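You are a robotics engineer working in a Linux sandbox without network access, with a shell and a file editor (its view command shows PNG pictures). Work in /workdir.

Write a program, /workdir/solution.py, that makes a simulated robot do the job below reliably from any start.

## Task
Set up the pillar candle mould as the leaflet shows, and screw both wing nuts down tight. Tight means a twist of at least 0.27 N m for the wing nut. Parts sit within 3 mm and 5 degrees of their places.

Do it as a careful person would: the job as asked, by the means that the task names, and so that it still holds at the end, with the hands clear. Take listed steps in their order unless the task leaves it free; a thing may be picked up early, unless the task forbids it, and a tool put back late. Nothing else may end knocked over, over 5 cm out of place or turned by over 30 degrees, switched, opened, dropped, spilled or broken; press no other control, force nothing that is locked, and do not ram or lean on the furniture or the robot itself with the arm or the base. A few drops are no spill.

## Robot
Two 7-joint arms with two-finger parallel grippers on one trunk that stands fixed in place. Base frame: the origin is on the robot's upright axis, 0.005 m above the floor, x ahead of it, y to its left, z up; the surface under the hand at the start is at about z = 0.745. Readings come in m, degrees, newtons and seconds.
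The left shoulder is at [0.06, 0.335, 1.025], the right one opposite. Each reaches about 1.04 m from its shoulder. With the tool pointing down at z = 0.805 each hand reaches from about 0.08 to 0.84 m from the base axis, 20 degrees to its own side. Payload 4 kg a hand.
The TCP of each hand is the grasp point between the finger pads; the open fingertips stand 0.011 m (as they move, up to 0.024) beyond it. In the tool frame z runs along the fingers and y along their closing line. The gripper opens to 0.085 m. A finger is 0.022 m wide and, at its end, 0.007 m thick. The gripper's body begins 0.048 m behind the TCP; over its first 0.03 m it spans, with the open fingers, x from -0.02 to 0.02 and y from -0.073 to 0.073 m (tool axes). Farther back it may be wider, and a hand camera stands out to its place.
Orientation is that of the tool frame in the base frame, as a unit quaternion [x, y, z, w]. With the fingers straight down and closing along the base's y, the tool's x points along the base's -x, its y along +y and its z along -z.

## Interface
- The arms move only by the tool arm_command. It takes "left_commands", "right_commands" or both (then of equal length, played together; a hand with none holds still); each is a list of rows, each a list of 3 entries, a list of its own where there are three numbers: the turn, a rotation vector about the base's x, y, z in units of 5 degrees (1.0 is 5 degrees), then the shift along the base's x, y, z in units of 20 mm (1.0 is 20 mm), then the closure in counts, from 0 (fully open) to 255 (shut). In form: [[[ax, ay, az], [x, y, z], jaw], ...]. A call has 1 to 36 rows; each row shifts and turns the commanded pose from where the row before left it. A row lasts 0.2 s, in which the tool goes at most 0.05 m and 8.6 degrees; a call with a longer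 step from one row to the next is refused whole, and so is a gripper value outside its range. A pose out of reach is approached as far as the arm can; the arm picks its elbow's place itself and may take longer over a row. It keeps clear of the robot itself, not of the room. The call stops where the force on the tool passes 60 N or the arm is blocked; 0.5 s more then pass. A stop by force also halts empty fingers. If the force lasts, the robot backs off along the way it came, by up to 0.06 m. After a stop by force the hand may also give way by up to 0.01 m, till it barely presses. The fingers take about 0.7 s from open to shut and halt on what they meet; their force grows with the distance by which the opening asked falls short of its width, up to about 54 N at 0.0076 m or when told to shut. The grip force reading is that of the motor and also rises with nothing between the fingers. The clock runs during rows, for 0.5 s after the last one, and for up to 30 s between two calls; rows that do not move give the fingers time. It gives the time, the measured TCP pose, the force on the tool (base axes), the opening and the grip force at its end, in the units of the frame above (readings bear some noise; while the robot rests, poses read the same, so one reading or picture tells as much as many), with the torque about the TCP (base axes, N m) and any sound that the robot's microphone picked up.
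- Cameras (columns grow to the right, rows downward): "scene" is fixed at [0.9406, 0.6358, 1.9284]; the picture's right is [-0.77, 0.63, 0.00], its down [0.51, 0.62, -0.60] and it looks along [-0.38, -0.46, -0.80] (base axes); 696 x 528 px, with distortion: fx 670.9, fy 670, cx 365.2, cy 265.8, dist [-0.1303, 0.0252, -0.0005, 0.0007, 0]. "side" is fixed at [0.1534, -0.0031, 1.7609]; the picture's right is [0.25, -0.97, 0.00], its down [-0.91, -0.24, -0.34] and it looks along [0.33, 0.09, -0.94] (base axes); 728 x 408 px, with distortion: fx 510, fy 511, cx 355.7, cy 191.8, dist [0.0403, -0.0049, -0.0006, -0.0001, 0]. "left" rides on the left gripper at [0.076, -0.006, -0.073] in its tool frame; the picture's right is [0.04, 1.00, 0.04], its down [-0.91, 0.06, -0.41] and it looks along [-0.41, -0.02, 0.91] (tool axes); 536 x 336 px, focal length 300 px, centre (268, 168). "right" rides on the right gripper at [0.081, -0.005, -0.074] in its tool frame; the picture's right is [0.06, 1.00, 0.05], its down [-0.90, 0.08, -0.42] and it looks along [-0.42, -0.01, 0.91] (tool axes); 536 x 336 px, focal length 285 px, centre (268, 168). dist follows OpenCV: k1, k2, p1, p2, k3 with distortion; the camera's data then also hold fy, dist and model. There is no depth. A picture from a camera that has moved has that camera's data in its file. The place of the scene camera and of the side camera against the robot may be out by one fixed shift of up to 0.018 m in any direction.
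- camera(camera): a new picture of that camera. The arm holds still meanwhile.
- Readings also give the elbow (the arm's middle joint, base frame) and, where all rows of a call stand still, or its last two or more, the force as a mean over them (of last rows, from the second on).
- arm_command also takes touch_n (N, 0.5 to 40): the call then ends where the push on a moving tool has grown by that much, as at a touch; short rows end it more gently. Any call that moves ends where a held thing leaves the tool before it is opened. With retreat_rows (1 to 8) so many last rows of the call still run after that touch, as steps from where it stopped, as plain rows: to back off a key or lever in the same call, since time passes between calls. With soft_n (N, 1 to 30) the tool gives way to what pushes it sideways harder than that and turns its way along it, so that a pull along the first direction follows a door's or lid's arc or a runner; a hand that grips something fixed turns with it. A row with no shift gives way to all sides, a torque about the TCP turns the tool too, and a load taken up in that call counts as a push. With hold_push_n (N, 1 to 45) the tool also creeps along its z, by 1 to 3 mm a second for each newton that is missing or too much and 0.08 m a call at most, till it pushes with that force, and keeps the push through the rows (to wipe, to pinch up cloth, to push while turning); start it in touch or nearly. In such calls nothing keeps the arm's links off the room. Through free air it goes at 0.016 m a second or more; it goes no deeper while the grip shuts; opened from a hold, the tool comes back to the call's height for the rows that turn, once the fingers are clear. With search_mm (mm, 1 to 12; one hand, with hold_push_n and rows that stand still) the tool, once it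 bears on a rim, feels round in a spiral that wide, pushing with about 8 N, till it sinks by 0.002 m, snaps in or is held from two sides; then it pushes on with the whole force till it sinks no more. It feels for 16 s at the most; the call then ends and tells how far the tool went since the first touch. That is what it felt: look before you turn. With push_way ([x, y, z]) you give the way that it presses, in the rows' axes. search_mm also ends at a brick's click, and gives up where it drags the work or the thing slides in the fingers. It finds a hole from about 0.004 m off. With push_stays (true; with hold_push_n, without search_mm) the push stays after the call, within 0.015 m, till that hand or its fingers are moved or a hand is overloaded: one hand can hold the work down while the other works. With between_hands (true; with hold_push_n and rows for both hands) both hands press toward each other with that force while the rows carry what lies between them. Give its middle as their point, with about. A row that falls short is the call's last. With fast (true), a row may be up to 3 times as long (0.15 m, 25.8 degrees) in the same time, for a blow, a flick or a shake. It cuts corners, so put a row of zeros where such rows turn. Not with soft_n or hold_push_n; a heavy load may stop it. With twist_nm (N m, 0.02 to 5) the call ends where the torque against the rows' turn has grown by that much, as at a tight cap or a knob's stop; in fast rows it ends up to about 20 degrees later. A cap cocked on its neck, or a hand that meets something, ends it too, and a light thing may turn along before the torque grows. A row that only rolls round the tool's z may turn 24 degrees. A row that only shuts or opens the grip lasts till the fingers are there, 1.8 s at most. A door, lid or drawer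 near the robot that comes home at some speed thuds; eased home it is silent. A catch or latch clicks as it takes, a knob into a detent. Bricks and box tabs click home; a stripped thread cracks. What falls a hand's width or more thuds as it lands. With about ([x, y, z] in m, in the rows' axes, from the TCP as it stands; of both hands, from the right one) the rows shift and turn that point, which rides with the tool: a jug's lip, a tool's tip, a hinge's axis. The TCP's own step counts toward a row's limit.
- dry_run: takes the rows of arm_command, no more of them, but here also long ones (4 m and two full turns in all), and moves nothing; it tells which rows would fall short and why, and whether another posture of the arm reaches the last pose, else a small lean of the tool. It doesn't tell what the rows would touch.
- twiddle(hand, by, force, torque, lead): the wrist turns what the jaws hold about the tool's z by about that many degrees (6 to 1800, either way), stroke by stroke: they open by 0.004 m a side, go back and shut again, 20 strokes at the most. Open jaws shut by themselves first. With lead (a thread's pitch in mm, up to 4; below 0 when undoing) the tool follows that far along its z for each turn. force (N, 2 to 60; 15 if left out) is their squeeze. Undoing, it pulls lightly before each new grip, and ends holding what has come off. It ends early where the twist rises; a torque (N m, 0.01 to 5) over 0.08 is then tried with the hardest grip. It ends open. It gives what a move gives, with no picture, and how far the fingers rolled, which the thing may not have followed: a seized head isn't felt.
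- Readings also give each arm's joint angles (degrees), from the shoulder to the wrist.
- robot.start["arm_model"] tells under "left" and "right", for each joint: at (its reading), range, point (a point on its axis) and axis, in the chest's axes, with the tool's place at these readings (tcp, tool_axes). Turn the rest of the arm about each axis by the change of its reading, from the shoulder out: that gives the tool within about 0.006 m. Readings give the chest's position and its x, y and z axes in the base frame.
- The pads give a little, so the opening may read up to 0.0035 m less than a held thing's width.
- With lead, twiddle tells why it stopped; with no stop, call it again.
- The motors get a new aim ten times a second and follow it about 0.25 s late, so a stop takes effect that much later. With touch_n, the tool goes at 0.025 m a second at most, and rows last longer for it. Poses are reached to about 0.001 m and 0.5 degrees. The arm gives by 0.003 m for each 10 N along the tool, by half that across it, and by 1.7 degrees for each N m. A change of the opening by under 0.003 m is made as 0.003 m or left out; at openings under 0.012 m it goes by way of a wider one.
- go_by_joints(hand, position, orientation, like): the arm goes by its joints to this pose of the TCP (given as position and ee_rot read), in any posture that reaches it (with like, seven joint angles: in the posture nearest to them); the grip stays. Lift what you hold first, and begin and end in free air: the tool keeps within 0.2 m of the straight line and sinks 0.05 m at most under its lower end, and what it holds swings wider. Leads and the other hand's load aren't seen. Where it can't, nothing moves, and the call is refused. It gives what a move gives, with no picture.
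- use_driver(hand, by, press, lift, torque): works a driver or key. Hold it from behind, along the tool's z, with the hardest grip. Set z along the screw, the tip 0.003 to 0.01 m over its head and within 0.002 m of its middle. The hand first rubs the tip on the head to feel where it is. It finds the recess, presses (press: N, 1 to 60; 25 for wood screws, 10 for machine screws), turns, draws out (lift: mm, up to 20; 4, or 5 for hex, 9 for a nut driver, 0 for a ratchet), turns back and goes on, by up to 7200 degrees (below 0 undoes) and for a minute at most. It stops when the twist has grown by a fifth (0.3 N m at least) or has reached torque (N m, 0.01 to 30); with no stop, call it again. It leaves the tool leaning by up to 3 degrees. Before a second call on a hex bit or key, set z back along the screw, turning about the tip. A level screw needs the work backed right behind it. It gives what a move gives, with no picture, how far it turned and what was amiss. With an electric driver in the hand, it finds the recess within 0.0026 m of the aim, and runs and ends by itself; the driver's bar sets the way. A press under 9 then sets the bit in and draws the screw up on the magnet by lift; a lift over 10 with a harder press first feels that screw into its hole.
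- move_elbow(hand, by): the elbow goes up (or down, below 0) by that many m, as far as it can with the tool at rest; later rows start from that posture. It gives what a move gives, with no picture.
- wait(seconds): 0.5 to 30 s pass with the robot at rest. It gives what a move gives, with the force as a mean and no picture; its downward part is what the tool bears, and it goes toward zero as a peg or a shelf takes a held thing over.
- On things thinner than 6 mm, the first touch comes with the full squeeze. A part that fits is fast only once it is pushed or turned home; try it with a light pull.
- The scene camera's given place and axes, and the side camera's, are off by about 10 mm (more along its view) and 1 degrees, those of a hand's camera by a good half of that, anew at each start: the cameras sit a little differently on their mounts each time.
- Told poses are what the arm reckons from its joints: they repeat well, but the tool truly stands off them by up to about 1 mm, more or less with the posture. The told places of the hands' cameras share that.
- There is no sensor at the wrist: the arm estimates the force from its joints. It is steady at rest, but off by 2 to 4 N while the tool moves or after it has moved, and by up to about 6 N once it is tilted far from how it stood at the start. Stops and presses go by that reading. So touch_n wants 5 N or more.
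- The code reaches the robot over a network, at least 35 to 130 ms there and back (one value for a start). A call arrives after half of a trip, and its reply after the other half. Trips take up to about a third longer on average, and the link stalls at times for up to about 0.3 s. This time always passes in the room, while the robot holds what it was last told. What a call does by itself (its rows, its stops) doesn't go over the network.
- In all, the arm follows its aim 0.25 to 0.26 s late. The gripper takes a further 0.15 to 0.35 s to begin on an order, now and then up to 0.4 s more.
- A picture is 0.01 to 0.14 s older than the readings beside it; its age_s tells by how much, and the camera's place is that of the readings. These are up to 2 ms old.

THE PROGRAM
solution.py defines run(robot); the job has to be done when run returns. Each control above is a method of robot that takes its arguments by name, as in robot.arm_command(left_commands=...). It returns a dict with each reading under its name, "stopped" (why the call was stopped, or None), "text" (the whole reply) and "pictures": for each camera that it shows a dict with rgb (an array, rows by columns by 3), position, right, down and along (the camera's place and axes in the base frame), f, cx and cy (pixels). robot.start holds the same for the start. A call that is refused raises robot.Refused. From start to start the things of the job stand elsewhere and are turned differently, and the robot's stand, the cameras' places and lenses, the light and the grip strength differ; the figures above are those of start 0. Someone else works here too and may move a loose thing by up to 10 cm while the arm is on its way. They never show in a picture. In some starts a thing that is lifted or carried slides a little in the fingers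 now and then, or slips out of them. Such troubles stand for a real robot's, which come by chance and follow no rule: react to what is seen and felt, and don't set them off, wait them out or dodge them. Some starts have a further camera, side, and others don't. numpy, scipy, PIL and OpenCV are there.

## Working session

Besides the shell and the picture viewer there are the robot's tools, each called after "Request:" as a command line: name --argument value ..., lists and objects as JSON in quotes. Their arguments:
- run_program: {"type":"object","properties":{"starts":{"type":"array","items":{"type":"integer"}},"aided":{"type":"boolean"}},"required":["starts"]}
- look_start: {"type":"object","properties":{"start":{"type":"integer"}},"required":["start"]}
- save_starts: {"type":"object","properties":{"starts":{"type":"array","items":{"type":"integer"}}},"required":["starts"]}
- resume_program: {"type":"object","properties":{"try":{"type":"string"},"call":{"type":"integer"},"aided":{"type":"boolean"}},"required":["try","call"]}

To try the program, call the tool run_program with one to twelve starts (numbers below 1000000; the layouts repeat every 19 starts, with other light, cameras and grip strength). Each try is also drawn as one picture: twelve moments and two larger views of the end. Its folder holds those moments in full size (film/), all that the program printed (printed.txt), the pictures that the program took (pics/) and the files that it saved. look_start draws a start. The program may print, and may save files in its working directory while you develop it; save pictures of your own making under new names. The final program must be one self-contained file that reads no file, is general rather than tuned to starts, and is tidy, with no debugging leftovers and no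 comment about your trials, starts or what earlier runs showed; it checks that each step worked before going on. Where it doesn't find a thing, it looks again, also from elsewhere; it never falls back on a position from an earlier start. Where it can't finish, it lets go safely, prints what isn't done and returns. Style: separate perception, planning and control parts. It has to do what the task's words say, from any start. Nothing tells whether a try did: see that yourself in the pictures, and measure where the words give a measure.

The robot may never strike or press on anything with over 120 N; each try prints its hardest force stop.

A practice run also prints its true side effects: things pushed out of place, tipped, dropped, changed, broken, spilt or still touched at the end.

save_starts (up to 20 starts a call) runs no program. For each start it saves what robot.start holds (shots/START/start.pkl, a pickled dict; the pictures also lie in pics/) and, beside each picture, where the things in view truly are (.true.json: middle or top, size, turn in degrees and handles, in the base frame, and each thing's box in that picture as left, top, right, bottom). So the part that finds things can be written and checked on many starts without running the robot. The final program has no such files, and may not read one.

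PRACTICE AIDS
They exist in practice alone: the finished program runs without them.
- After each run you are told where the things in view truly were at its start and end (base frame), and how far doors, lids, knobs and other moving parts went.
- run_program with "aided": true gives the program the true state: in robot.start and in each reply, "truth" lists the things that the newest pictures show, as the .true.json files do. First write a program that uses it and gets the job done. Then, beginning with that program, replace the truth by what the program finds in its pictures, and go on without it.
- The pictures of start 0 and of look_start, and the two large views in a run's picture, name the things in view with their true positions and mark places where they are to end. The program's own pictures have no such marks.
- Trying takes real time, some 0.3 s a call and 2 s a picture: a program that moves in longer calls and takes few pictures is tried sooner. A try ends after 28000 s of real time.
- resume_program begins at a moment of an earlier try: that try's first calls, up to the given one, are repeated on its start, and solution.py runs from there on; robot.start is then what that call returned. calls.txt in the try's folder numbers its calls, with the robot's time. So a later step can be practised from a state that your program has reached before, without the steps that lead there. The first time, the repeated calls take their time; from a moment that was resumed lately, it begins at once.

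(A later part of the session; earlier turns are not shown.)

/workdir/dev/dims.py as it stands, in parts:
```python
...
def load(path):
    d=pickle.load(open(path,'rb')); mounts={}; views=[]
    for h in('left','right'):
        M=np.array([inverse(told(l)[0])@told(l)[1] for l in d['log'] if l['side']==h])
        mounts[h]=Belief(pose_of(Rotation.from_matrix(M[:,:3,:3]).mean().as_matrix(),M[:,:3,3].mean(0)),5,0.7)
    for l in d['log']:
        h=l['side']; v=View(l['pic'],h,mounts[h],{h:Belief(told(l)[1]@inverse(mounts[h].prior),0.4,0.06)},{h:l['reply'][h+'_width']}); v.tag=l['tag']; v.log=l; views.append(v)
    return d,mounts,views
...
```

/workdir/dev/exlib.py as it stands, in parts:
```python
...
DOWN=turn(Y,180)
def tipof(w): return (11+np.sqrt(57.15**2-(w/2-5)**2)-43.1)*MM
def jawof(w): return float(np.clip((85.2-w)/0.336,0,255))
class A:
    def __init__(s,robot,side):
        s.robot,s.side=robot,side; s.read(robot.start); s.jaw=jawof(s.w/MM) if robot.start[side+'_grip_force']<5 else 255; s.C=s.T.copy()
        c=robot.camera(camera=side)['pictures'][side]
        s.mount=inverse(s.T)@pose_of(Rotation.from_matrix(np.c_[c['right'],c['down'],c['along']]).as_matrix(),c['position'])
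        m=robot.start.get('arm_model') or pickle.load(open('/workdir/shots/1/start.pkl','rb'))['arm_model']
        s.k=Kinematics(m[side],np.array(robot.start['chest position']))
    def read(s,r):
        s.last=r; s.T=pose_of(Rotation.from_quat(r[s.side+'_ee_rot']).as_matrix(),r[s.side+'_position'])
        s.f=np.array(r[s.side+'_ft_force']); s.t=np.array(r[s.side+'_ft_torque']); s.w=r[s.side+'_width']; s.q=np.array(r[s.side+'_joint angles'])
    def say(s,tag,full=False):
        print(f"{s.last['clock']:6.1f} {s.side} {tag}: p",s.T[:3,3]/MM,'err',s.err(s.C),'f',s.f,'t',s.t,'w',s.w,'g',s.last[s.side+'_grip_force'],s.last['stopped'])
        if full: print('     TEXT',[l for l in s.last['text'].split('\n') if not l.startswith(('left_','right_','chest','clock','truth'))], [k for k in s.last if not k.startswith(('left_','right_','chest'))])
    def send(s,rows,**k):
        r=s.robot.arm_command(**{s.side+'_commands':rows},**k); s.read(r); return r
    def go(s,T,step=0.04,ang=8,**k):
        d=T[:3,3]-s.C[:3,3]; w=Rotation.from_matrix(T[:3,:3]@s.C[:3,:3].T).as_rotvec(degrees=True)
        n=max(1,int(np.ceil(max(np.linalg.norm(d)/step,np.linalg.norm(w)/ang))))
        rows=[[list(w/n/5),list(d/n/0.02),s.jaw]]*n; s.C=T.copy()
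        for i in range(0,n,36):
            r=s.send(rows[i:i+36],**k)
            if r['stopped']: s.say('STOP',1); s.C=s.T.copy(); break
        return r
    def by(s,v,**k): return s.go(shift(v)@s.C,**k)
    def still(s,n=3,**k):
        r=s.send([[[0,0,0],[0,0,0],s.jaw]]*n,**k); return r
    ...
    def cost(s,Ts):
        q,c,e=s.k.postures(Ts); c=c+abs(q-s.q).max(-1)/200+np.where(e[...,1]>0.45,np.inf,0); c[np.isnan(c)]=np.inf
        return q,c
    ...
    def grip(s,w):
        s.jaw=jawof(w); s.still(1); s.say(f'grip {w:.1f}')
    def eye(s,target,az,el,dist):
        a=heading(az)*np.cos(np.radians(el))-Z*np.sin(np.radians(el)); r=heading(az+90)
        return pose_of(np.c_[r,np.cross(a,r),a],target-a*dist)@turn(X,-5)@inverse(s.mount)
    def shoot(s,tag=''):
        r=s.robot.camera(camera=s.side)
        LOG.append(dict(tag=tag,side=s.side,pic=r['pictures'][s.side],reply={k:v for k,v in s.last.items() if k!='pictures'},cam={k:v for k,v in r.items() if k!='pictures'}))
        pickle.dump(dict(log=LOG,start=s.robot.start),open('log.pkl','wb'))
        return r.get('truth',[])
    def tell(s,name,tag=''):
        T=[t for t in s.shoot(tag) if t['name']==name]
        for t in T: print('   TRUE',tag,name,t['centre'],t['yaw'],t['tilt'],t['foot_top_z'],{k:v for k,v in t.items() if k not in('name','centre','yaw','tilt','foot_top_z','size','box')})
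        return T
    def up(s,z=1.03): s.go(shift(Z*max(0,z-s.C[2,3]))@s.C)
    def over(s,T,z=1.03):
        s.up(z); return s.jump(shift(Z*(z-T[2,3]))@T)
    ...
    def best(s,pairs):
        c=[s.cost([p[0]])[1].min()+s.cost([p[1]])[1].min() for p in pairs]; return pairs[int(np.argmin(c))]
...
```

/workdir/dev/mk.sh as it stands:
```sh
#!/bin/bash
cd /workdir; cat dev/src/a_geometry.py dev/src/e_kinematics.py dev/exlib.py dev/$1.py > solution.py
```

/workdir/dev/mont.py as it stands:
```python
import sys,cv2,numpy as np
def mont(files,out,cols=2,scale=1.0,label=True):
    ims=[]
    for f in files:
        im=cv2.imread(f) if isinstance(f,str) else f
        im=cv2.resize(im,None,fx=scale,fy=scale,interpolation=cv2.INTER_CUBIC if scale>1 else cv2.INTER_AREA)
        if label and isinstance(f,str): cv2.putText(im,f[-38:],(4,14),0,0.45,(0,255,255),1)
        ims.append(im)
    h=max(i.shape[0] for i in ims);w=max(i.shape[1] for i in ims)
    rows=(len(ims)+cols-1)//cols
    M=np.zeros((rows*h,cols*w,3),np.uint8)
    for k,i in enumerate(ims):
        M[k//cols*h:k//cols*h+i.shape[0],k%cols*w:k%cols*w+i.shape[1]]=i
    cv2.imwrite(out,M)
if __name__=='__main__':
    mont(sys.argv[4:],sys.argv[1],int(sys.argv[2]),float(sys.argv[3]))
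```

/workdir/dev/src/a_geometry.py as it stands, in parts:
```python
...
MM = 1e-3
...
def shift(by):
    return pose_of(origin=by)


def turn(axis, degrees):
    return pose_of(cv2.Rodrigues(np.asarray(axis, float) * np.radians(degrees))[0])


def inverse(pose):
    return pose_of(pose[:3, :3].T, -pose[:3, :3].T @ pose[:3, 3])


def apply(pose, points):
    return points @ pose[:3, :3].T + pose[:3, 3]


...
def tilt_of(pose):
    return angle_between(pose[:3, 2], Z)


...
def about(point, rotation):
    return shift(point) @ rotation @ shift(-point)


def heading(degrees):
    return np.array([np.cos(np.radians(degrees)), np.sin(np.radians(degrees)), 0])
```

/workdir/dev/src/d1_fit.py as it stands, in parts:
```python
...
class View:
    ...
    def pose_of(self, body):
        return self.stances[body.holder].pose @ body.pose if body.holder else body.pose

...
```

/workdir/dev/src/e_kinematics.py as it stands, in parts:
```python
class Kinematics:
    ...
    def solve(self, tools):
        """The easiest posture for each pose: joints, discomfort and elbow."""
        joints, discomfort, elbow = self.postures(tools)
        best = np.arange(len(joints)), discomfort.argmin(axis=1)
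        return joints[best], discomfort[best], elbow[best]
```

View /workdir/view/a.png

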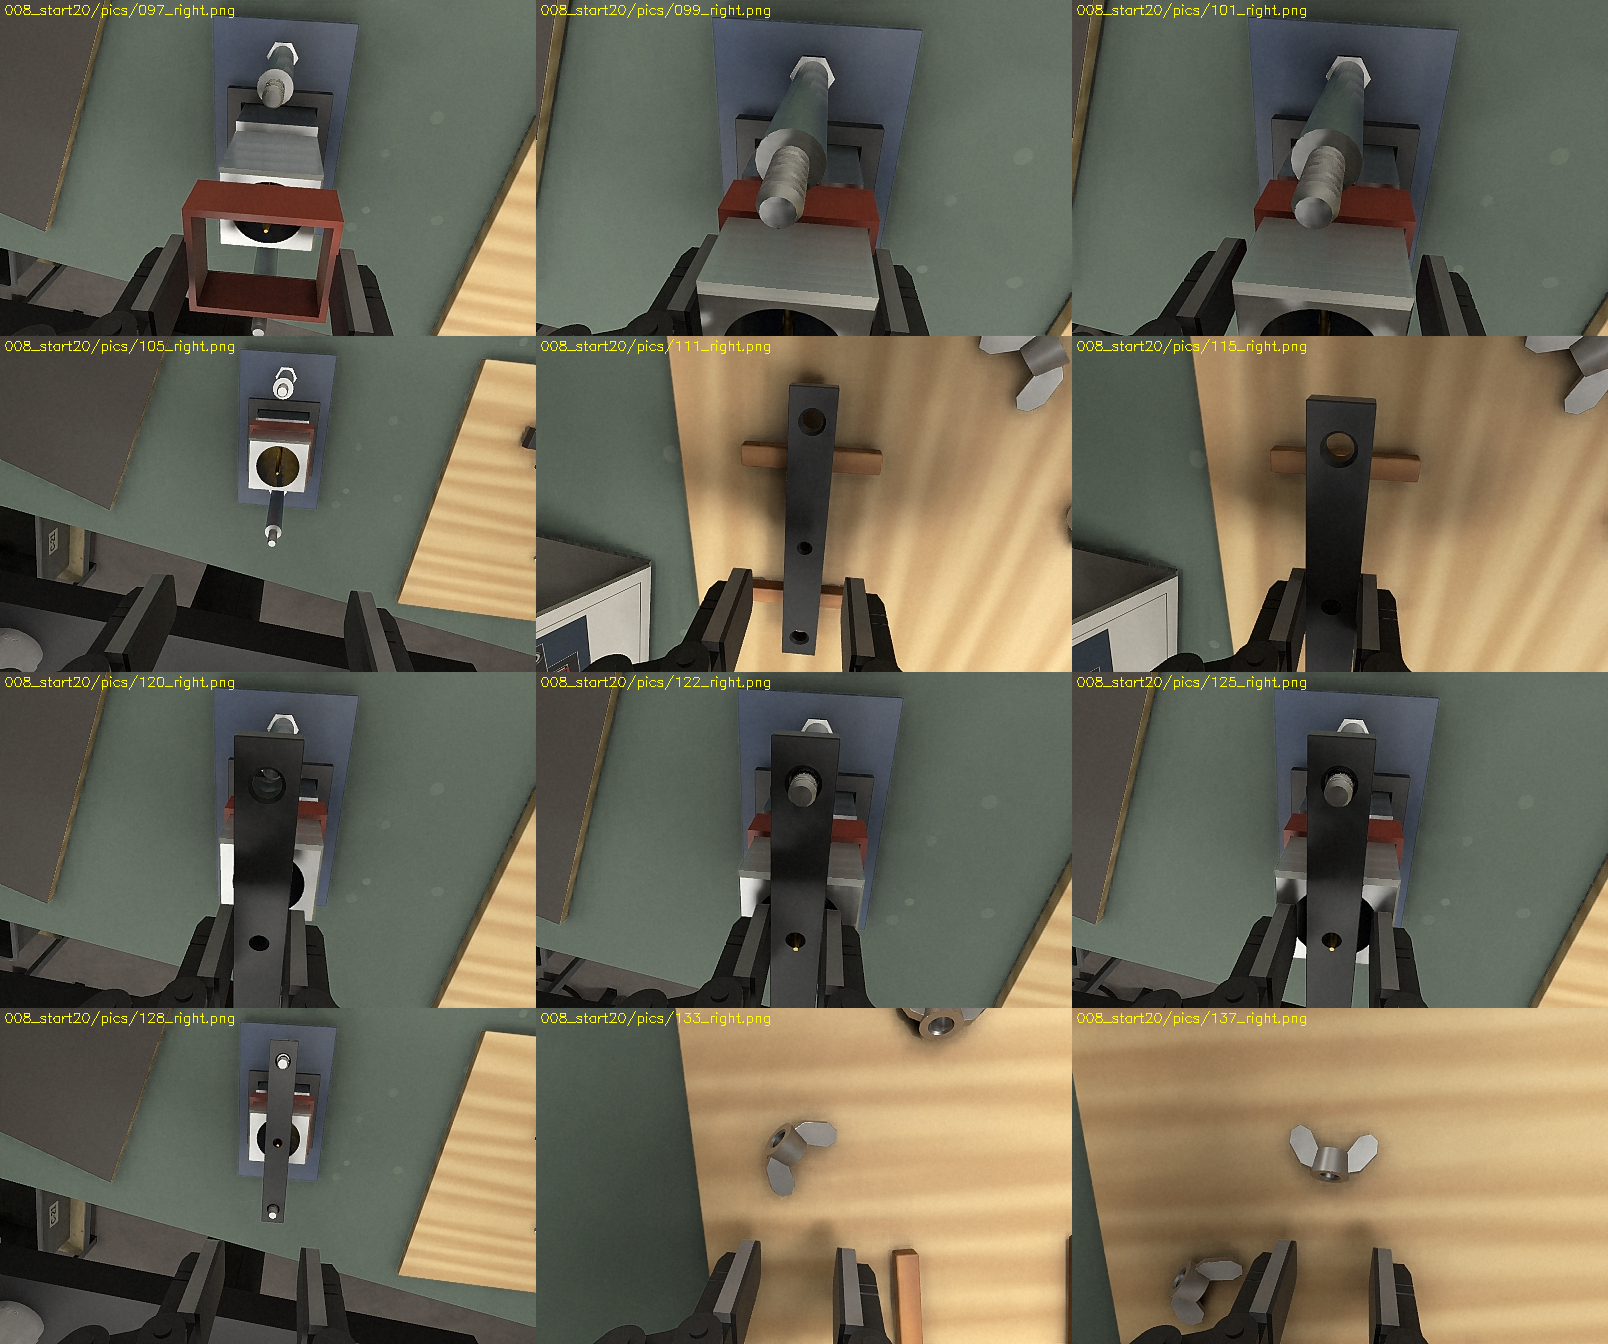

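```bash
cd /workdir && sed -i "s#shots/1/start.pkl#shots/20/start.pkl#" dev/exlib.py && python - <<'EOF'
import pickle,re
m=pickle.load(open('/workdir/shots/20/start.pkl','rb'))['arm_model']
s=open('/workdir/dev/exlib.py').read()
s=s.replace("pickle.load(open('/workdir/shots/20/start.pkl','rb'))['arm_model']","MODEL")+"MODEL="+repr(m)+"\n"
open('/workdir/dev/exlib.py','w').write(s)
EOF
cat > dev/ex2.py <<'EOF'
def run(robot):
    L,R=A(robot,'left'),A(robot,'right'); k=0.9765; m=k*MM; zb=0.762
    def upright(c,yaw,tilt,alpha,lean,spot):
        P=shift(c)@turn(Z,yaw)@turn(X,tilt)@shift(-Z*11*m); u=heading(yaw-90); a=np.radians(alpha)
        z=-Z*np.cos(a)-u*np.sin(a); x=u*np.cos(a)-Z*np.sin(a)
        G=pose_of(np.c_[x,np.cross(z,x),z],apply(P,Z*16*m))@shift([-0.004,0,-tipof(38)+0.003])
        R.over(G,0.95); R.grip(48); R.go(shift(Z*0.012)@G); R.tell('wing nut','pre')
        R.go(shift(-Z*0.006)@G,step=0.002,touch_n=6); print('touch at',(R.T[:3,3]-G[:3,3])/MM); R.still(); R.say('rest')
        R.by(Z*0.0018); R.say('up'); R.grip(30); R.tell('wing nut','held'); H=inverse(R.T)@P
        R.by(Z*0.03,step=0.01); R.tell('wing nut','lifted')
        a=np.radians(lean); u=heading(35); z=-Z*np.cos(a)+u*np.sin(a); x=u*np.cos(a)+Z*np.sin(a)
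        D=pose_of(np.c_[x,np.cross(z,x),z]); D=shift(np.array(spot)-(D@H)[:3,3])@D; print('residual',tilt_of(D@H),R.cost([D])[1].min())
        R.over(D,0.93); R.go(shift(Z*0.015)@D); R.say('above'); R.go(shift(-Z*0.003)@D,step=0.002,touch_n=6); print('touch at',(R.T[:3,3]-D[:3,3])/MM); R.tell('wing nut','down')
        robot.camera(camera='scene')
        R.grip(50); R.still(); R.tell('wing nut','free'); R.go(R.C@shift(-Z*0.03),step=0.01); R.up(0.9); R.tell('wing nut','away')
    upright([0.441,-0.384,0.768],-98,114,22,70,[0.45,-0.3,zb])
EOF
dev/mk.sh ex2
```

```text
(no output)
```

Request:
resume_program --try "008_start20" --call 115 --aided true

```text
start 20: the program ran to its end; ended at 211 s after 25 calls; force stops 0; side effects: none; picture: runs/009_start20/film.png
truly, at the start (base frame, m): mould base middle [0.517, -0.042, 0.814], turned -172.0 degrees; wick pin middle [0.644, 0.299, 0.818], turned 12.0 degrees; mould half middle [0.42, 0.142, 0.81], turned 107.0 degrees; mould half middle [0.646, 0.2, 0.81], turned 118.0 degrees; clamp band middle [0.376, -0.263, 0.773], turned -147.0 degrees; top bar middle [0.575, -0.351, 0.775], turned -85.0 degrees; wing nut middle [0.502, -0.444, 0.768], turned 140.0 degrees; wing nut middle [0.441, -0.384, 0.768], turned -98.0 degrees; mould clamp board middle [0.49, -0.359, 0.76], turned -85.0 degrees; mould half board middle [0.551, 0.225, 0.756], turned -107.0 degrees; mould leaflet middle [0.782, -0.105, 0.883], turned -96.0 degrees
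truly, at the end (base frame, m): mould base middle [0.517, -0.042, 0.814], turned -172.0 degrees; wick pin middle [0.517, -0.042, 0.816], turned 8.0 degrees; mould half middle [0.504, -0.044, 0.811], turned -172.0 degrees; mould half middle [0.531, -0.04, 0.811], turned 8.0 degrees; clamp band middle [0.518, -0.042, 0.817], turned -172.0 degrees; top bar middle [0.518, -0.042, 0.865], turned 8.0 degrees; wing nut middle [0.502, -0.444, 0.768], turned 140.0 degrees; wing nut middle [0.451, -0.3, 0.773], turned 125.0 degrees; mould clamp board middle [0.49, -0.359, 0.76], turned -85.0 degrees; mould half board middle [0.551, 0.225, 0.756], turned -107.0 degrees; mould leaflet middle [0.782, -0.105, 0.883], turned -96.0 degrees
on the tool changed by as much as was asked; the commanded pose now lies on the row's line, as far along as the tool got"] ['stopped', 'text', 'clock', "right joints allow a turn about the tool's z of", 'stopped in row 9 (right hand)', 'truth', 'pictures']
touch at [-0.02  0.04 -0.94]
 193.5 right rest: p [ 432.8 -382.8  785.4] err [ 0.1   0.    0.   -0.11  0.01 -0.02] f [0.8 0.9 0.9] t [-0.06 -0.03  0.06] w 0.0488 g 0.0 None
 194.3 right up: p [ 432.9 -382.8  787. ] err [ 0.2   0.   -0.2  -0.11  0.01 -0.02] f [1.2 0.8 0.6] t [-0.03  0.03  0.06] w 0.0488 g 0.2 None
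 196.1 right grip 30.0: p [ 432.8 -382.7  787.1] err [ 0.1   0.1  -0.1  -0.11  0.01 -0.02] f [1.3 0.9 0.8] t [-0.02  0.04  0.06] w 0.0381 g 70.8 None
   TRUE held wing nut [0.502, -0.444, 0.768] 140.0 114 [0.756, 0.779] {}
   TRUE held wing nut [0.441, -0.384, 0.768] -98.0 114 [0.756, 0.779] {}
   TRUE lifted wing nut [0.502, -0.444, 0.768] 140.0 114 [0.756, 0.779] {}
   TRUE lifted wing nut [0.441, -0.384, 0.798] -98.0 114 [0.787, 0.81] {}
residual 22.018617683504036 inf
NO REACH
 203.6 right above: p [ 438.3 -308.6  795.5] err [ 0.8   0.31  0.91 -0.18  0.27  0.02] f [-1.   2.3  0.3] t [-0.29  0.27 -0.29] w 0.0381 g 68.3 None
 206.1 right STOP: p [ 438.2 -308.   783.8] err [ 0.7   0.91  7.21  0.22  0.06 -0.02] f [-1.6  0.8  1.8] t [-0.25  0.22 -0.22] w 0.0381 g 67.9 stopped in row 10 (right hand): the force on the tool changed by as much as was asked; the commanded pose now lies on the row's line, as far along as the tool got
     TEXT ["right joints allow a turn about the tool's z of: [340.0, -130.0]", "stopped in row 10 (right hand): the force on the tool changed by as much as was asked; the commanded pose now lies on the row's line, as far along as the tool got"] ['stopped', 'text', 'clock', "right joints allow a turn about the tool's z of", 'stopped in row 10 (right hand)', 'truth', 'pictures']
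touch at [0.7  0.91 4.21]
   TRUE down wing nut [0.502, -0.444, 0.768] 140.0 114 [0.756, 0.779] {}
   TRUE down wing nut [0.455, -0.297, 0.775] 125.0 19 [0.762, 0.787] {}
 207.3 right grip 50.0: p [ 438.2 -308.1  783.7] err [ 0.   -0.1  -0.1  -0.11  0.03 -0.09] f [-1.4  0.7  1.6] t [-0.23  0.24 -0.24] w 0.0499 g 0.0 None
   TRUE free wing nut [0.502, -0.444, 0.768] 140.0 114 [0.756, 0.779] {}
   TRUE free wing nut [0.451, -0.3, 0.773] 125.0 0 [0.762, 0.783] {}
   TRUE away wing nut [0.502, -0.444, 0.768] 140.0 114 [0.756, 0.779] {}
   TRUE away wing nut [0.451, -0.3, 0.773] 125.0 0 [0.762, 0.783] {}
```

View /workdir/runs/009_start20/film.png

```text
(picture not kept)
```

```bash
cd /workdir && tail -3 runs/009_start20/calls.txt; python -c "
import pickle
d=pickle.load(open('runs/009_start20/log.pkl','rb'))
for l in d['log']: print(l['tag'],l['reply']['right_joint angles'],l['reply']['right_elbow'])
print(list(d['start']))
print(pickle.load(open('/workdir/shots/20/start.pkl','rb'))['arm_model']['right']['range'])
"
```

```text
138 209.9 s arm_command
139 210.6 s arm_command
140 210.7 s camera
pre [-45.6, 41.6, -52.8, 139.2, 110.5, 34.4, 72.8] [0.2469, -0.5331, 1.343]
held [-45.0, 44.5, -52.4, 139.7, 114.1, 36.9, 69.9] [0.26, -0.541, 1.329]
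lifted [-46.2, 36.6, -52.5, 138.3, 103.5, 30.0, 78.8] [0.2251, -0.513, 1.3659]
down [-88.6, 98.4, -48.6, 143.8, 26.6, -28.0, 93.8] [0.0629, -0.747, 0.9681]
free [-88.5, 98.2, -48.6, 143.8, 26.5, -28.0, 93.8] [0.0643, -0.747, 0.9691]
away [-95.4, 96.2, -48.9, 145.0, 26.4, -21.8, 94.8] [0.0128, -0.7459, 0.9841]
['stopped', 'text', 'clock', 'left_position', 'left_ee_rot', 'left_ft_force', 'left_ft_torque', 'left_width', 'left_grip_force', 'left_joint angles', 'left_elbow', 'right_position', 'right_ee_rot', 'right_ft_force', 'right_ft_torque', 'right_width', 'right_grip_force', 'right_joint angles', 'right_elbow', "right joints allow a turn about the tool's z of", 'chest position', 'chest axes', 'truth', 'pictures', 'arm_model']
[[-175.0, 175.0], [-126.0, 126.0], [-175.0, 175.0], [2.0, 145.0], [-175.0, 175.0], [-117.0, 117.0], [-175.0, 175.0]]
```

```bash
cd /workdir && sed -i '$d' dev/exlib.py && cat > dev/ex3.py <<'EOF'
def run(robot):
    L,R=A(robot,'left'),A(robot,'right'); k=0.9765; m=k*MM; zb=0.762
    B=shift([0.5173,-0.042,0.7505])@turn(Z,-172)
    P=shift([0.451,-0.3,zb])@turn(Z,125); G=shift(Z*(6*m+tipof(38)))@DOWN
    p,_=R.best([(P@turn(Z,a)@G,)*2 for a in (0,180)])
    R.over(p,0.98); R.grip(50); R.go(shift(Z*0.03)@p); R.go(p,step=0.01); R.grip(30); R.by(Z*0.03); R.tell('wing nut','lifted')
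    d,_=R.best([(B@shift([62*m,0,131*m])@turn(Z,a)@G,)*2 for a in range(0,360,30)])
    R.over(d,0.98); R.go(shift(Z*0.008)@d); R.tell('wing nut','hover'); R.say('hover')
    E=L.eye(apply(B,np.array([62*m,0,131*m])),-75,35,0.2); print(E); L.over(E,1.05); L.go(E); L.shoot()
    R.go(shift(-Z*0.006)@d,step=0.002,touch_n=6); print('touch at',(R.T[:3,3]-d[:3,3])/MM); R.tell('wing nut','touch'); L.shoot()
EOF
dev/mk.sh ex3
```

```text
(no output)
```

Request:
resume_program --try "009_start20" --call 140 --aided true

```text
start 20: the program ran to its end; ended at 238 s after 21 calls; force stops 0; side effects: the hand isn't clear of mould base; picture: runs/010_start20/film.png
truly, at the start (base frame, m): mould base middle [0.517, -0.042, 0.814], turned -172.0 degrees; wick pin middle [0.644, 0.299, 0.818], turned 12.0 degrees; mould half middle [0.42, 0.142, 0.81], turned 107.0 degrees; mould half middle [0.646, 0.2, 0.81], turned 118.0 degrees; clamp band middle [0.376, -0.263, 0.773], turned -147.0 degrees; top bar middle [0.575, -0.351, 0.775], turned -85.0 degrees; wing nut middle [0.502, -0.444, 0.768], turned 140.0 degrees; wing nut middle [0.441, -0.384, 0.768], turned -98.0 degrees; mould clamp board middle [0.49, -0.359, 0.76], turned -85.0 degrees; mould half board middle [0.551, 0.225, 0.756], turned -107.0 degrees; mould leaflet middle [0.782, -0.105, 0.883], turned -96.0 degrees
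truly, at the end (base frame, m): mould base middle [0.517, -0.042, 0.814], turned -172.0 degrees; wick pin middle [0.517, -0.042, 0.816], turned 8.0 degrees; mould half middle [0.504, -0.044, 0.811], turned -172.0 degrees; mould half middle [0.531, -0.04, 0.811], turned 8.0 degrees; clamp band middle [0.518, -0.042, 0.817], turned -172.0 degrees; top bar middle [0.518, -0.042, 0.865], turned 8.0 degrees; wing nut middle [0.502, -0.444, 0.768], turned 140.0 degrees; wing nut middle [0.449, -0.301, 0.773], turned 125.0 degrees; mould half board middle [0.551, 0.225, 0.756], turned -107.0 degrees; mould leaflet middle [0.782, -0.105, 0.883], turned -96.0 degrees; mould clamp board middle [0.49, -0.359, 0.76], turned -85.0 degrees
 222.0 right grip 50.0: p [ 450.8 -300.5  979.6] err [-0.2  -0.5  -0.4   0.26 -0.   -0.03] f [ 0.8  2.  -0.5] t [-0.36 -0.07 -0.2 ] w 0.0504 g 0.0 None
 225.8 right grip 30.0: p [ 451.1 -299.7  791.5] err [ 0.1   0.3   0.33 -0.2   0.11 -0.03] f [0.1 0.3 0.3] t [-0.11 -0.05 -0.05] w 0.0304 g 0.0 None
   TRUE lifted wing nut [0.502, -0.444, 0.768] 140.0 114 [0.756, 0.779] {}
   TRUE lifted wing nut [0.449, -0.301, 0.773] 125.0 0 [0.762, 0.783] {}
   TRUE hover wing nut [0.502, -0.444, 0.768] 140.0 114 [0.756, 0.779] {}
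   TRUE hover wing nut [0.449, -0.301, 0.773] 125.0 0 [0.762, 0.783] {}
 231.7 right hover: p [457.3 -49.8 916.1] err [-0.05  0.63  0.51 -0.    0.26 -0.21] f [-0.6  0.2  1. ] t [-0.03 -0.19 -0.11] w 0.0304 g 0.0 None
[[-0.25  0.95  0.18  0.45]
 [ 0.79  0.31 -0.54  0.  ]
 [-0.57  0.   -0.82  0.98]
 [ 0.    0.    0.    1.  ]]
REFUSED it found no way there; nothing moved
 237.9 right STOP: p [465.4 -60.8 911.4] err [  8.05 -10.37   9.81   3.57   1.32  -0.36] f [ 1.8 -1.   2.2] t [ 0.13  0.13 -0.04] w 0.0304 g 0.0 stopped in row 5 (right hand): the force on the tool changed by as much as was asked (hand on the other arm); the commanded pose now lies on the row's line, as far along as the tool got
     TEXT ["right joints allow a turn about the tool's z of: [320.0, -130.0]", "stopped in row 5 (right hand): the force on the tool changed by as much as was asked (hand on the other arm); the commanded pose now lies on the row's line, as far along as the tool got"] ['stopped', 'text', 'clock', "right joints allow a turn about the tool's z of", 'stopped in row 5 (right hand)', 'truth', 'pictures']
touch at [  8.05 -10.37   3.81]
   TRUE touch wing nut [0.502, -0.444, 0.768] 140.0 114 [0.756, 0.779] {}
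   TRUE touch wing nut [0.449, -0.301, 0.773] 125.0 0 [0.762, 0.783] {}
```

```bash
cd /workdir && cat > dev/ex3.py <<'EOF'
def run(robot):
    L,R=A(robot,'left'),A(robot,'right'); k=0.9765; m=k*MM; zb=0.762
    B=shift([0.5173,-0.042,0.7505])@turn(Z,-172)
    P=shift([0.451,-0.3,zb])@turn(Z,125); G=shift(Z*(6*m+tipof(38)))@turn(Z,90)@DOWN
    p,_=R.best([(P@turn(Z,a)@G,)*2 for a in (0,180)])
    R.over(p,0.98); R.grip(50); R.go(shift(Z*0.03)@p); R.go(p,step=0.01); R.grip(30); R.by(Z*0.03); R.tell('wing nut','lifted')
    ds=[B@shift([62*m,0,131*m])@turn(Z,a)@G for a in range(0,360,15)]
    q=R.k.solve(ds)[0]; d=ds[np.nanargmin(abs(q[:,6]+100))]
    R.over(d,0.98); R.go(shift(Z*0.008)@d); R.tell('wing nut','hover'); R.say('hover'); print(R.q)
    R.go(shift(-Z*0.008)@d,step=0.002,touch_n=6); print('touch at',(R.T[:3,3]-d[:3,3])/MM); R.tell('wing nut','touch')
    for i in range(4):
        R.send([[[0,0,-3],[0,0,0],R.jaw]]*3,hold_push_n=5); R.say('turn',1); print(R.q); R.tell('wing nut','turn')
    R.grip(48); R.tell('wing nut','free')
EOF
dev/mk.sh ex3
```

```text
(no output)
```

Request:
resume_program --try "009_start20" --call 140 --aided true

```text
start 20: the program ran to its end; ended at 241 s after 26 calls; force stops 1, the hardest at 84 N; side effects: the hand isn't clear of mould nut; picture: runs/011_start20/film.png
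truly, at the start (base frame, m): mould base middle [0.517, -0.042, 0.814], turned -172.0 degrees; wick pin middle [0.644, 0.299, 0.818], turned 12.0 degrees; mould half middle [0.42, 0.142, 0.81], turned 107.0 degrees; mould half middle [0.646, 0.2, 0.81], turned 118.0 degrees; clamp band middle [0.376, -0.263, 0.773], turned -147.0 degrees; top bar middle [0.575, -0.351, 0.775], turned -85.0 degrees; wing nut middle [0.502, -0.444, 0.768], turned 140.0 degrees; wing nut middle [0.441, -0.384, 0.768], turned -98.0 degrees; mould clamp board middle [0.49, -0.359, 0.76], turned -85.0 degrees; mould half board middle [0.551, 0.225, 0.756], turned -107.0 degrees; mould leaflet middle [0.782, -0.105, 0.883], turned -96.0 degrees
truly, at the end (base frame, m): mould base middle [0.518, -0.048, 0.814], turned -176.0 degrees; wick pin middle [0.518, -0.047, 0.816], turned 4.0 degrees; mould half middle [0.504, -0.049, 0.811], turned -176.0 degrees; mould half middle [0.532, -0.046, 0.811], turned 4.0 degrees; clamp band middle [0.517, -0.048, 0.817], turned -176.0 degrees; top bar middle [0.518, -0.048, 0.865], turned 4.0 degrees; wing nut middle [0.502, -0.444, 0.768], turned 140.0 degrees; wing nut middle [0.458, -0.052, 0.886], turned -110.0 degrees; mould half board middle [0.551, 0.225, 0.756], turned -107.0 degrees; mould leaflet middle [0.782, -0.105, 0.883], turned -96.0 degrees; mould clamp board middle [0.49, -0.359, 0.76], turned -85.0 degrees
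ps so far', 'truth', 'pictures']
[  28.9   32.    -9.4   91.     5.8   57.3 -136.9]
   TRUE turn wing nut [0.502, -0.444, 0.768] 140.0 114 [0.756, 0.779] {}
   TRUE turn wing nut [0.457, -0.049, 0.887] -7.0 0 [0.876, 0.897] {}
 236.7 right turn: p [455.1 -50.1 904.3] err [ -2.2    0.2   -1.1    0.27  -0.23 -90.14] f [-5.2  1.   3.7] t [-0.15 -0.31 -0.07] w 0.0376 g 70.7 None
     TEXT ["right joints allow a turn about the tool's z of: [50.0, -360.0]", 'stops so far: 1, the hardest at 84 N'] ['stopped', 'text', 'clock', "right joints allow a turn about the tool's z of", 'stops so far', 'truth', 'pictures']
[  37.5   31.3    3.5   91.5   -2.1   57.1 -175.3]
   TRUE turn wing nut [0.502, -0.444, 0.768] 140.0 114 [0.756, 0.779] {}
   TRUE turn wing nut [0.457, -0.049, 0.887] -52.0 0 [0.876, 0.897] {}
 238.4 right turn: p [455.3 -50.3 904.4] err [  -2.      0.     -1.     -0.07   -0.28 -135.43] f [-3.7  0.3  1.3] t [-0.2  -0.17  0.08] w 0.0376 g 71.0 None
     TEXT ["right joints allow a turn about the tool's z of: [0.0, -360.0]", 'stops so far: 1, the hardest at 84 N'] ['stopped', 'text', 'clock', "right joints allow a turn about the tool's z of", 'stops so far', 'truth', 'pictures']
[  76.7   54.1   81.3   92.8  -54.    81.3 -176.7]
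   TRUE turn wing nut [0.502, -0.444, 0.768] 140.0 114 [0.756, 0.779] {}
   TRUE turn wing nut [0.457, -0.05, 0.886] -97.0 0 [0.876, 0.897] {}
 239.6 right turn: p [456.  -50.8 904.4] err [  -1.3    -0.5    -1.      0.53   -0.42 -148.12] f [-0.9  1.9 -0.8] t [-0.22 -0.18 -0.2 ] w 0.0376 g 70.8 None
     TEXT ['right hand out of reach, approached as far as the arm can: row 1 (row 1: joint 6, 7 at its end (1 is at the shoulder); short by 0.0 m and 2.0 degrees)', "right joints allow a turn about the tool's z of: [0.0, -360.0]", 'stops so far: 1, the hardest at 84 N'] ['stopped', 'text', 'clock', 'right hand out of reach, approached as far as the arm can', "right joints allow a turn about the tool's z of", 'stops so far', 'truth', 'pictures']
[  74.5   79.   113.7   93.2  -76.9  112.  -176.3]
   TRUE turn wing nut [0.502, -0.444, 0.768] 140.0 114 [0.756, 0.779] {}
   TRUE turn wing nut [0.458, -0.052, 0.886] -110.0 0 [0.876, 0.897] {}
 241.0 right grip 48.0: p [457.1 -51.  905.4] err [  -0.2    -0.7     0.     -0.17   -0.08 -148.12] f [-0.3  1.6 -0.7] t [-0.08 -0.3  -0.21] w 0.048 g 0.1 None
   TRUE free wing nut [0.502, -0.444, 0.768] 140.0 114 [0.756, 0.779] {}
   TRUE free wing nut [0.458, -0.052, 0.886] -110.0 0 [0.876, 0.897] {}
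```

```bash
cd /workdir && head -22 runs/011_start20/printed.txt | cut -c1-330; python dev/mont.py view/a.png 3 1 $(ls runs/011_start20/pics/*right.png | tail -8)
```

```text
 213.8 right JUMPSTOP: p [ 423.9 -343.3  782.2] err [ -27.1   -43.3  -197.8    36.43  -44.72    7.04] f [0.  2.2 3.8] t [ 0.04 -0.29 -0.23] w 0.0504 g 0.0 stopped (right hand): the force on the tool passed its limit at 84 N (the readings are from after the stop); the commanded pose is now the measured one
     TEXT ['stops so far: 1, the hardest at 84 N', 'stopped (right hand): the force on the tool passed its limit at 84 N (the readings are from after the stop); the commanded pose is now the measured one'] ['stopped', 'text', 'clock', 'stops so far', 'stopped (right hand)', 'truth', 'pictures']
 214.6 right grip 50.0: p [ 423.7 -343.5  782.2] err [-0.2  -0.2   0.   -0.48  0.25 -0.07] f [1.4 0.3 4.2] t [-0.03  0.15 -0.18] w 0.0504 g 0.2 None
 220.4 right grip 30.0: p [ 450.6 -300.7  790.3] err [-0.4  -0.7  -0.87 -0.21  0.29 -0.09] f [-1.1  1.1 -0.1] t [-0.13 -0.11 -0.16] w 0.0376 g 70.8 None
   TRUE lifted wing nut [0.502, -0.444, 0.768] 140.0 114 [0.756, 0.779] {}
   TRUE lifted wing nut [0.45, -0.302, 0.803] 125.0 0 [0.793, 0.814] {}
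   TRUE hover wing nut [0.502, -0.444, 0.768] 140.0 114 [0.756, 0.779] {}
   TRUE hover wing nut [0.456, -0.049, 0.897] 38.0 0 [0.886, 0.908] {}
 230.7 right hover: p [457.1 -50.3 914.7] err [-0.25  0.13 -0.89 -0.1   0.05  0.2 ] f [-0.2  1.6  0.2] t [-0.22 -0.28 -0.12] w 0.0376 g 71.0 None
[ 20.7  33.1 -22.7  89.4  14.1  60.4 -98.9]
 233.2 right STOP: p [457.3 -50.3 905.4] err [-0.05  0.13  5.81 -0.1   0.05  0.2 ] f [-0.4  2.1  0.5] t [-0.38 -0.19 -0.07] w 0.0376 g 70.9 stopped in row 9 (right hand): the force on the tool changed by as much as was asked; the commanded pose now lies on the row's line, as far along as the tool got
     TEXT ["right joints allow a turn about the tool's z of: [140.0, -320.0]", 'stops so far: 1, the hardest at 84 N', "stopped in row 9 (right hand): the force on the tool changed by as much as was asked; the commanded pose now lies on the row's line, as far along as the tool got"] ['stopped', 'text', 'clock', "right joints all
touch at [-0.05  0.13 -2.19]
   TRUE touch wing nut [0.502, -0.444, 0.768] 140.0 114 [0.756, 0.779] {}
   TRUE touch wing nut [0.457, -0.049, 0.888] 38.0 4 [0.877, 0.899] {}
 234.9 right turn: p [455.9 -50.5 904.5] err [ -1.4   -0.2   -0.9    0.34  -0.08 -45.1 ] f [-2.9 -0.7  3.6] t [ 0.01 -0.22  0.07] w 0.0376 g 71.2 None
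     TEXT ["right joints allow a turn about the tool's z of: [90.0, -360.0]", 'stops so far: 1, the hardest at 84 N'] ['stopped', 'text', 'clock', "right joints allow a turn about the tool's z of", 'stops so far', 'truth', 'pictures']
[  28.9   32.    -9.4   91.     5.8   57.3 -136.9]
   TRUE turn wing nut [0.502, -0.444, 0.768] 140.0 114 [0.756, 0.779] {}
   TRUE turn wing nut [0.457, -0.049, 0.887] -7.0 0 [0.876, 0.897] {}
 236.7 right turn: p [455.1 -50.1 904.3] err [ -2.2    0.2   -1.1    0.27  -0.23 -90.14] f [-5.2  1.   3.7] t [-0.15 -0.31 -0.07] w 0.0376 g 70.7 None
     TEXT ["right joints allow a turn about the tool's z of: [50.0, -360.0]", 'stops so far: 1, the hardest at 84 N'] ['stopped', 'text', 'clock', "right joints allow a turn about the tool's z of", 'stops so far', 'truth', 'pictures']
```

View /workdir/view/a.png

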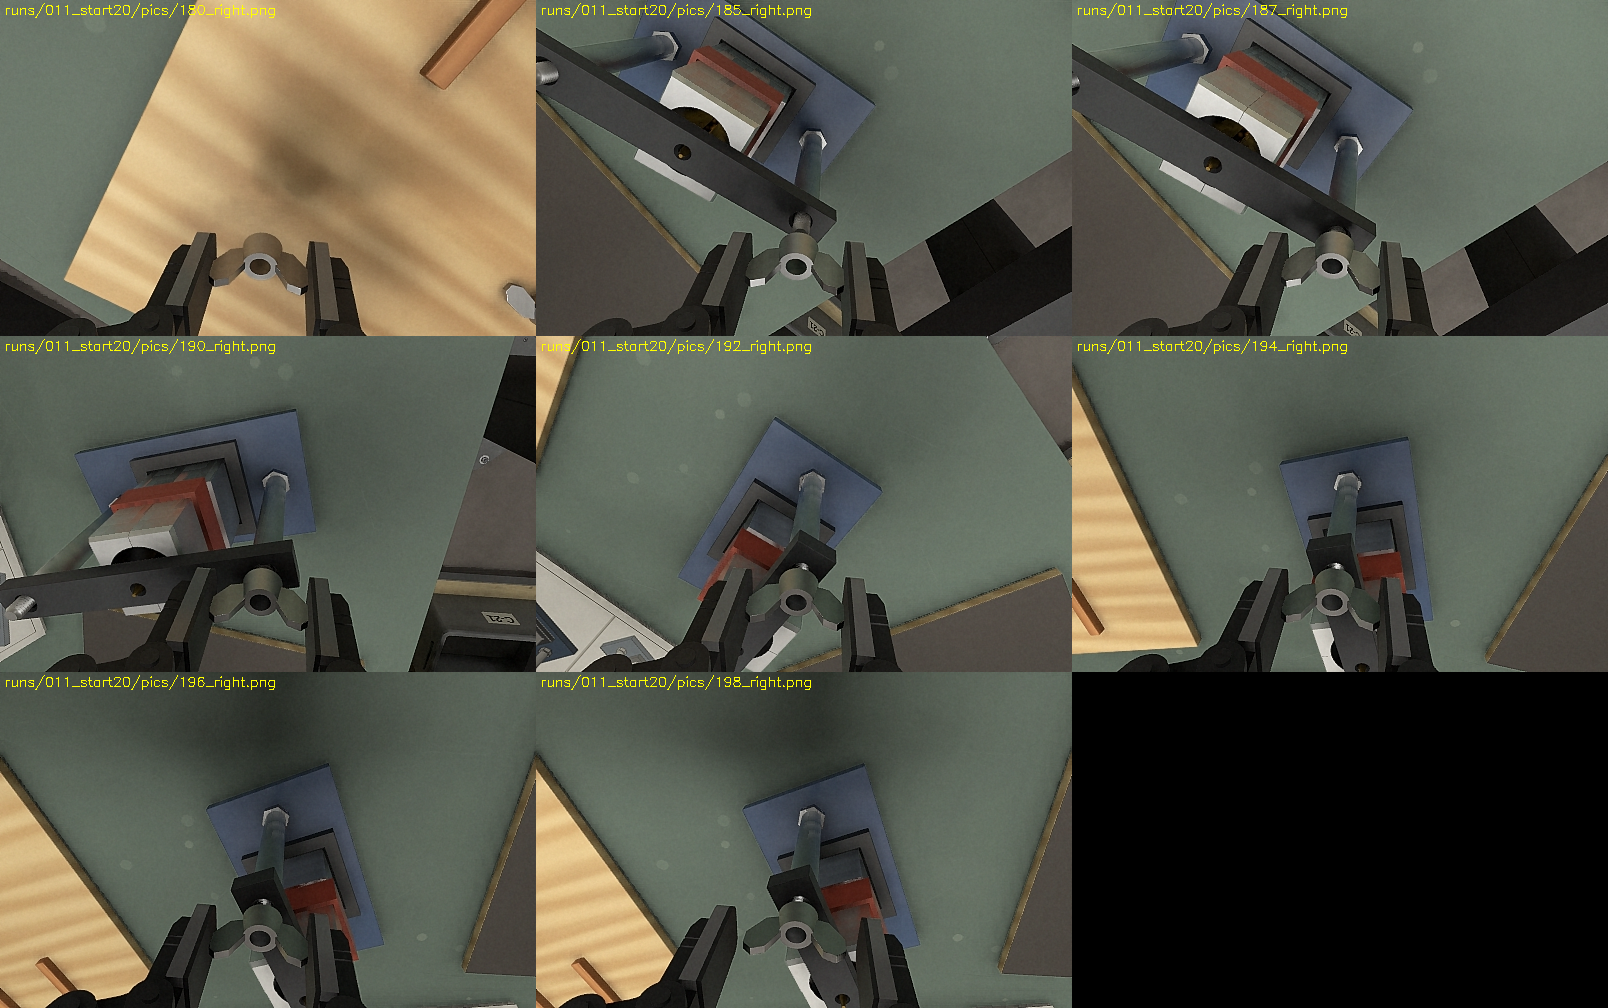

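```bash
cd /workdir && tail -27 runs/011_start20/calls.txt | tr '\n' ';'; cat > dev/ex4.py <<'EOF'
def run(robot):
    R=A(robot,'right')
    def tell():
        T=R.shoot(); print('   ',[(t['name'],t['centre'],t['yaw'],t['tilt']) for t in T if t['name'] in('mould base','wing nut') and t['centre'][1]>-0.2])
    R.grip(48); tell()
    R.send([[[0,0,4.5],[0,0,0],R.jaw]]*8); R.say('back'); tell()
    for i in range(2):
        r=robot.twiddle(hand='right',by=360,force=20,torque=0.35,lead=1.25); R.read(r); R.say('twiddle',1); print(R.q); tell()
EOF
dev/mk.sh ex4
```

```text
140 210.8 s camera;141 210.8 s camera;142 210.9 s camera;143 211.6 s arm_command;144 213.8 s go_by_joints;145 214.6 s arm_command;146 216.8 s arm_command;147 218.2 s arm_command;148 220.4 s arm_command;149 221.2 s arm_command;150 221.2 s camera;151 222.7 s arm_command;152 229.8 s go_by_joints;153 230.7 s arm_command;154 230.8 s camera;155 233.2 s arm_command;156 233.2 s camera;157 234.9 s arm_command;158 235.0 s camera;159 236.7 s arm_command;160 236.7 s camera;161 238.4 s arm_command;162 238.5 s camera;163 239.6 s arm_command;164 239.7 s camera;165 241.0 s arm_command;166 241.0 s camera;
```

Request:
resume_program --try "011_start20" --call 158 --aided true

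```text
start 20: the program ran to its end; ended at 298 s after 9 calls; force stops 1, the hardest at 84 N; side effects: the hand isn't clear of mould nut; picture: runs/012_start20/film.png
truly, at the start (base frame, m): mould base middle [0.517, -0.042, 0.814], turned -172.0 degrees; wick pin middle [0.644, 0.299, 0.818], turned 12.0 degrees; mould half middle [0.42, 0.142, 0.81], turned 107.0 degrees; mould half middle [0.646, 0.2, 0.81], turned 118.0 degrees; clamp band middle [0.376, -0.263, 0.773], turned -147.0 degrees; top bar middle [0.575, -0.351, 0.775], turned -85.0 degrees; wing nut middle [0.502, -0.444, 0.768], turned 140.0 degrees; wing nut middle [0.441, -0.384, 0.768], turned -98.0 degrees; mould clamp board middle [0.49, -0.359, 0.76], turned -85.0 degrees; mould half board middle [0.551, 0.225, 0.756], turned -107.0 degrees; mould leaflet middle [0.782, -0.105, 0.883], turned -96.0 degrees
truly, at the end (base frame, m): mould base middle [0.515, -0.041, 0.814], turned -172.0 degrees; wick pin middle [0.515, -0.04, 0.816], turned 8.0 degrees; mould half middle [0.502, -0.042, 0.811], turned -172.0 degrees; mould half middle [0.529, -0.039, 0.811], turned 8.0 degrees; clamp band middle [0.516, -0.04, 0.817], turned -172.0 degrees; top bar middle [0.515, -0.04, 0.865], turned 8.0 degrees; wing nut middle [0.502, -0.444, 0.768], turned 140.0 degrees; wing nut middle [0.455, -0.049, 0.884], turned -7.0 degrees; mould half board middle [0.551, 0.225, 0.756], turned -107.0 degrees; mould leaflet middle [0.782, -0.105, 0.883], turned -96.0 degrees; mould clamp board middle [0.49, -0.359, 0.76], turned -85.0 degrees
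 236.5 right grip 48.0: p [455.7 -51.  905.6] err [ 0.    0.    0.    0.   -0.   -0.09] f [-0.6  0.4 -0.2] t [ 0.   -0.22  0.11] w 0.048 g 0.1 None
    [('mould base', [0.516, -0.041, 0.814], -172.0, 0), ('wing nut', [0.456, -0.049, 0.887], -7.0, 0)]
 239.8 right back: p [457.7 -50.8 903.3] err [  2.     0.2   -2.3   -0.42  -0.61 179.67] f [0.8 0.1 0.3] t [ 0.07 -0.05 -0.14] w 0.048 g 0.0 None
    [('mould base', [0.516, -0.041, 0.814], -172.0, 0), ('wing nut', [0.456, -0.049, 0.887], -7.0, 0)]
 264.3 right twiddle: p [455.7 -48.8 903.1] err [ 0.    2.2  -2.5  -0.32  0.02 -0.16] f [ 0.1  0.7 -0.3] t [-0.18 -0.04 -0.01] w 0.0552 g 0.0 None
     TEXT ['stops so far: 1, the hardest at 84 N', 'fingers rolled: 360.0', 'strokes: 3'] ['stopped', 'text', 'clock', 'stops so far', 'fingers rolled', 'strokes', 'truth', 'pictures']
[  53.1   33.2   27.7   91.9  -17.    59.1 -117.5]
    [('mould base', [0.516, -0.041, 0.814], -172.0, 0), ('wing nut', [0.456, -0.049, 0.885], -7.0, 0)]
 297.9 right twiddle: p [454.9 -49.  903.3] err [-0.8   2.   -2.3  -0.87  0.3  -0.33] f [ 0.   0.9 -0.3] t [-0.13 -0.26 -0.02] w 0.0552 g 0.1 None
     TEXT ['stops so far: 1, the hardest at 84 N', 'fingers rolled: 360.0', 'strokes: 3'] ['stopped', 'text', 'clock', 'stops so far', 'fingers rolled', 'strokes', 'truth', 'pictures']
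[  53.2   33.4   27.6   91.5  -16.4   59.6 -118.2]
    [('mould base', [0.515, -0.041, 0.814], -172.0, 0), ('wing nut', [0.455, -0.049, 0.884], -7.0, 0)]
```

```bash
cd /workdir && tail -1 runs/012_start20/calls.txt; cat > dev/ex4.py <<'EOF'
def run(robot):
    R=A(robot,'right')
    def tell():
        T=R.shoot(); print('   ',[(t['name'],t['centre'],t['yaw'],t['tilt']) for t in T if t['name'] in('mould base','wing nut') and t['centre'][1]>-0.2])
    R.jaw=jawof(48); R.go(about(R.C[:3,3],turn(Z,90))@R.C); R.go(about(R.C[:3,3],turn(Z,90))@R.C); R.by(-Z*0.001)
    for i in range(9):
        R.grip(33)
        r=R.send([[[0,0,-4.5],[0,0,-0.61/8/20],R.jaw]]*8,twist_nm=0.2); R.say('turned',bool(r['stopped'])); tell()
        if r['stopped']: break
        R.jaw=jawof(46)
        R.send([[[0,0,0],[0,0,0],R.jaw]]+[[[0,0,4.5],[0,0,0],R.jaw]]*8)
    R.still(); R.say('rest'); R.grip(46); R.still(); R.say('open'); tell()
EOF
dev/mk.sh ex4
```

```text
167 297.9 s camera
```

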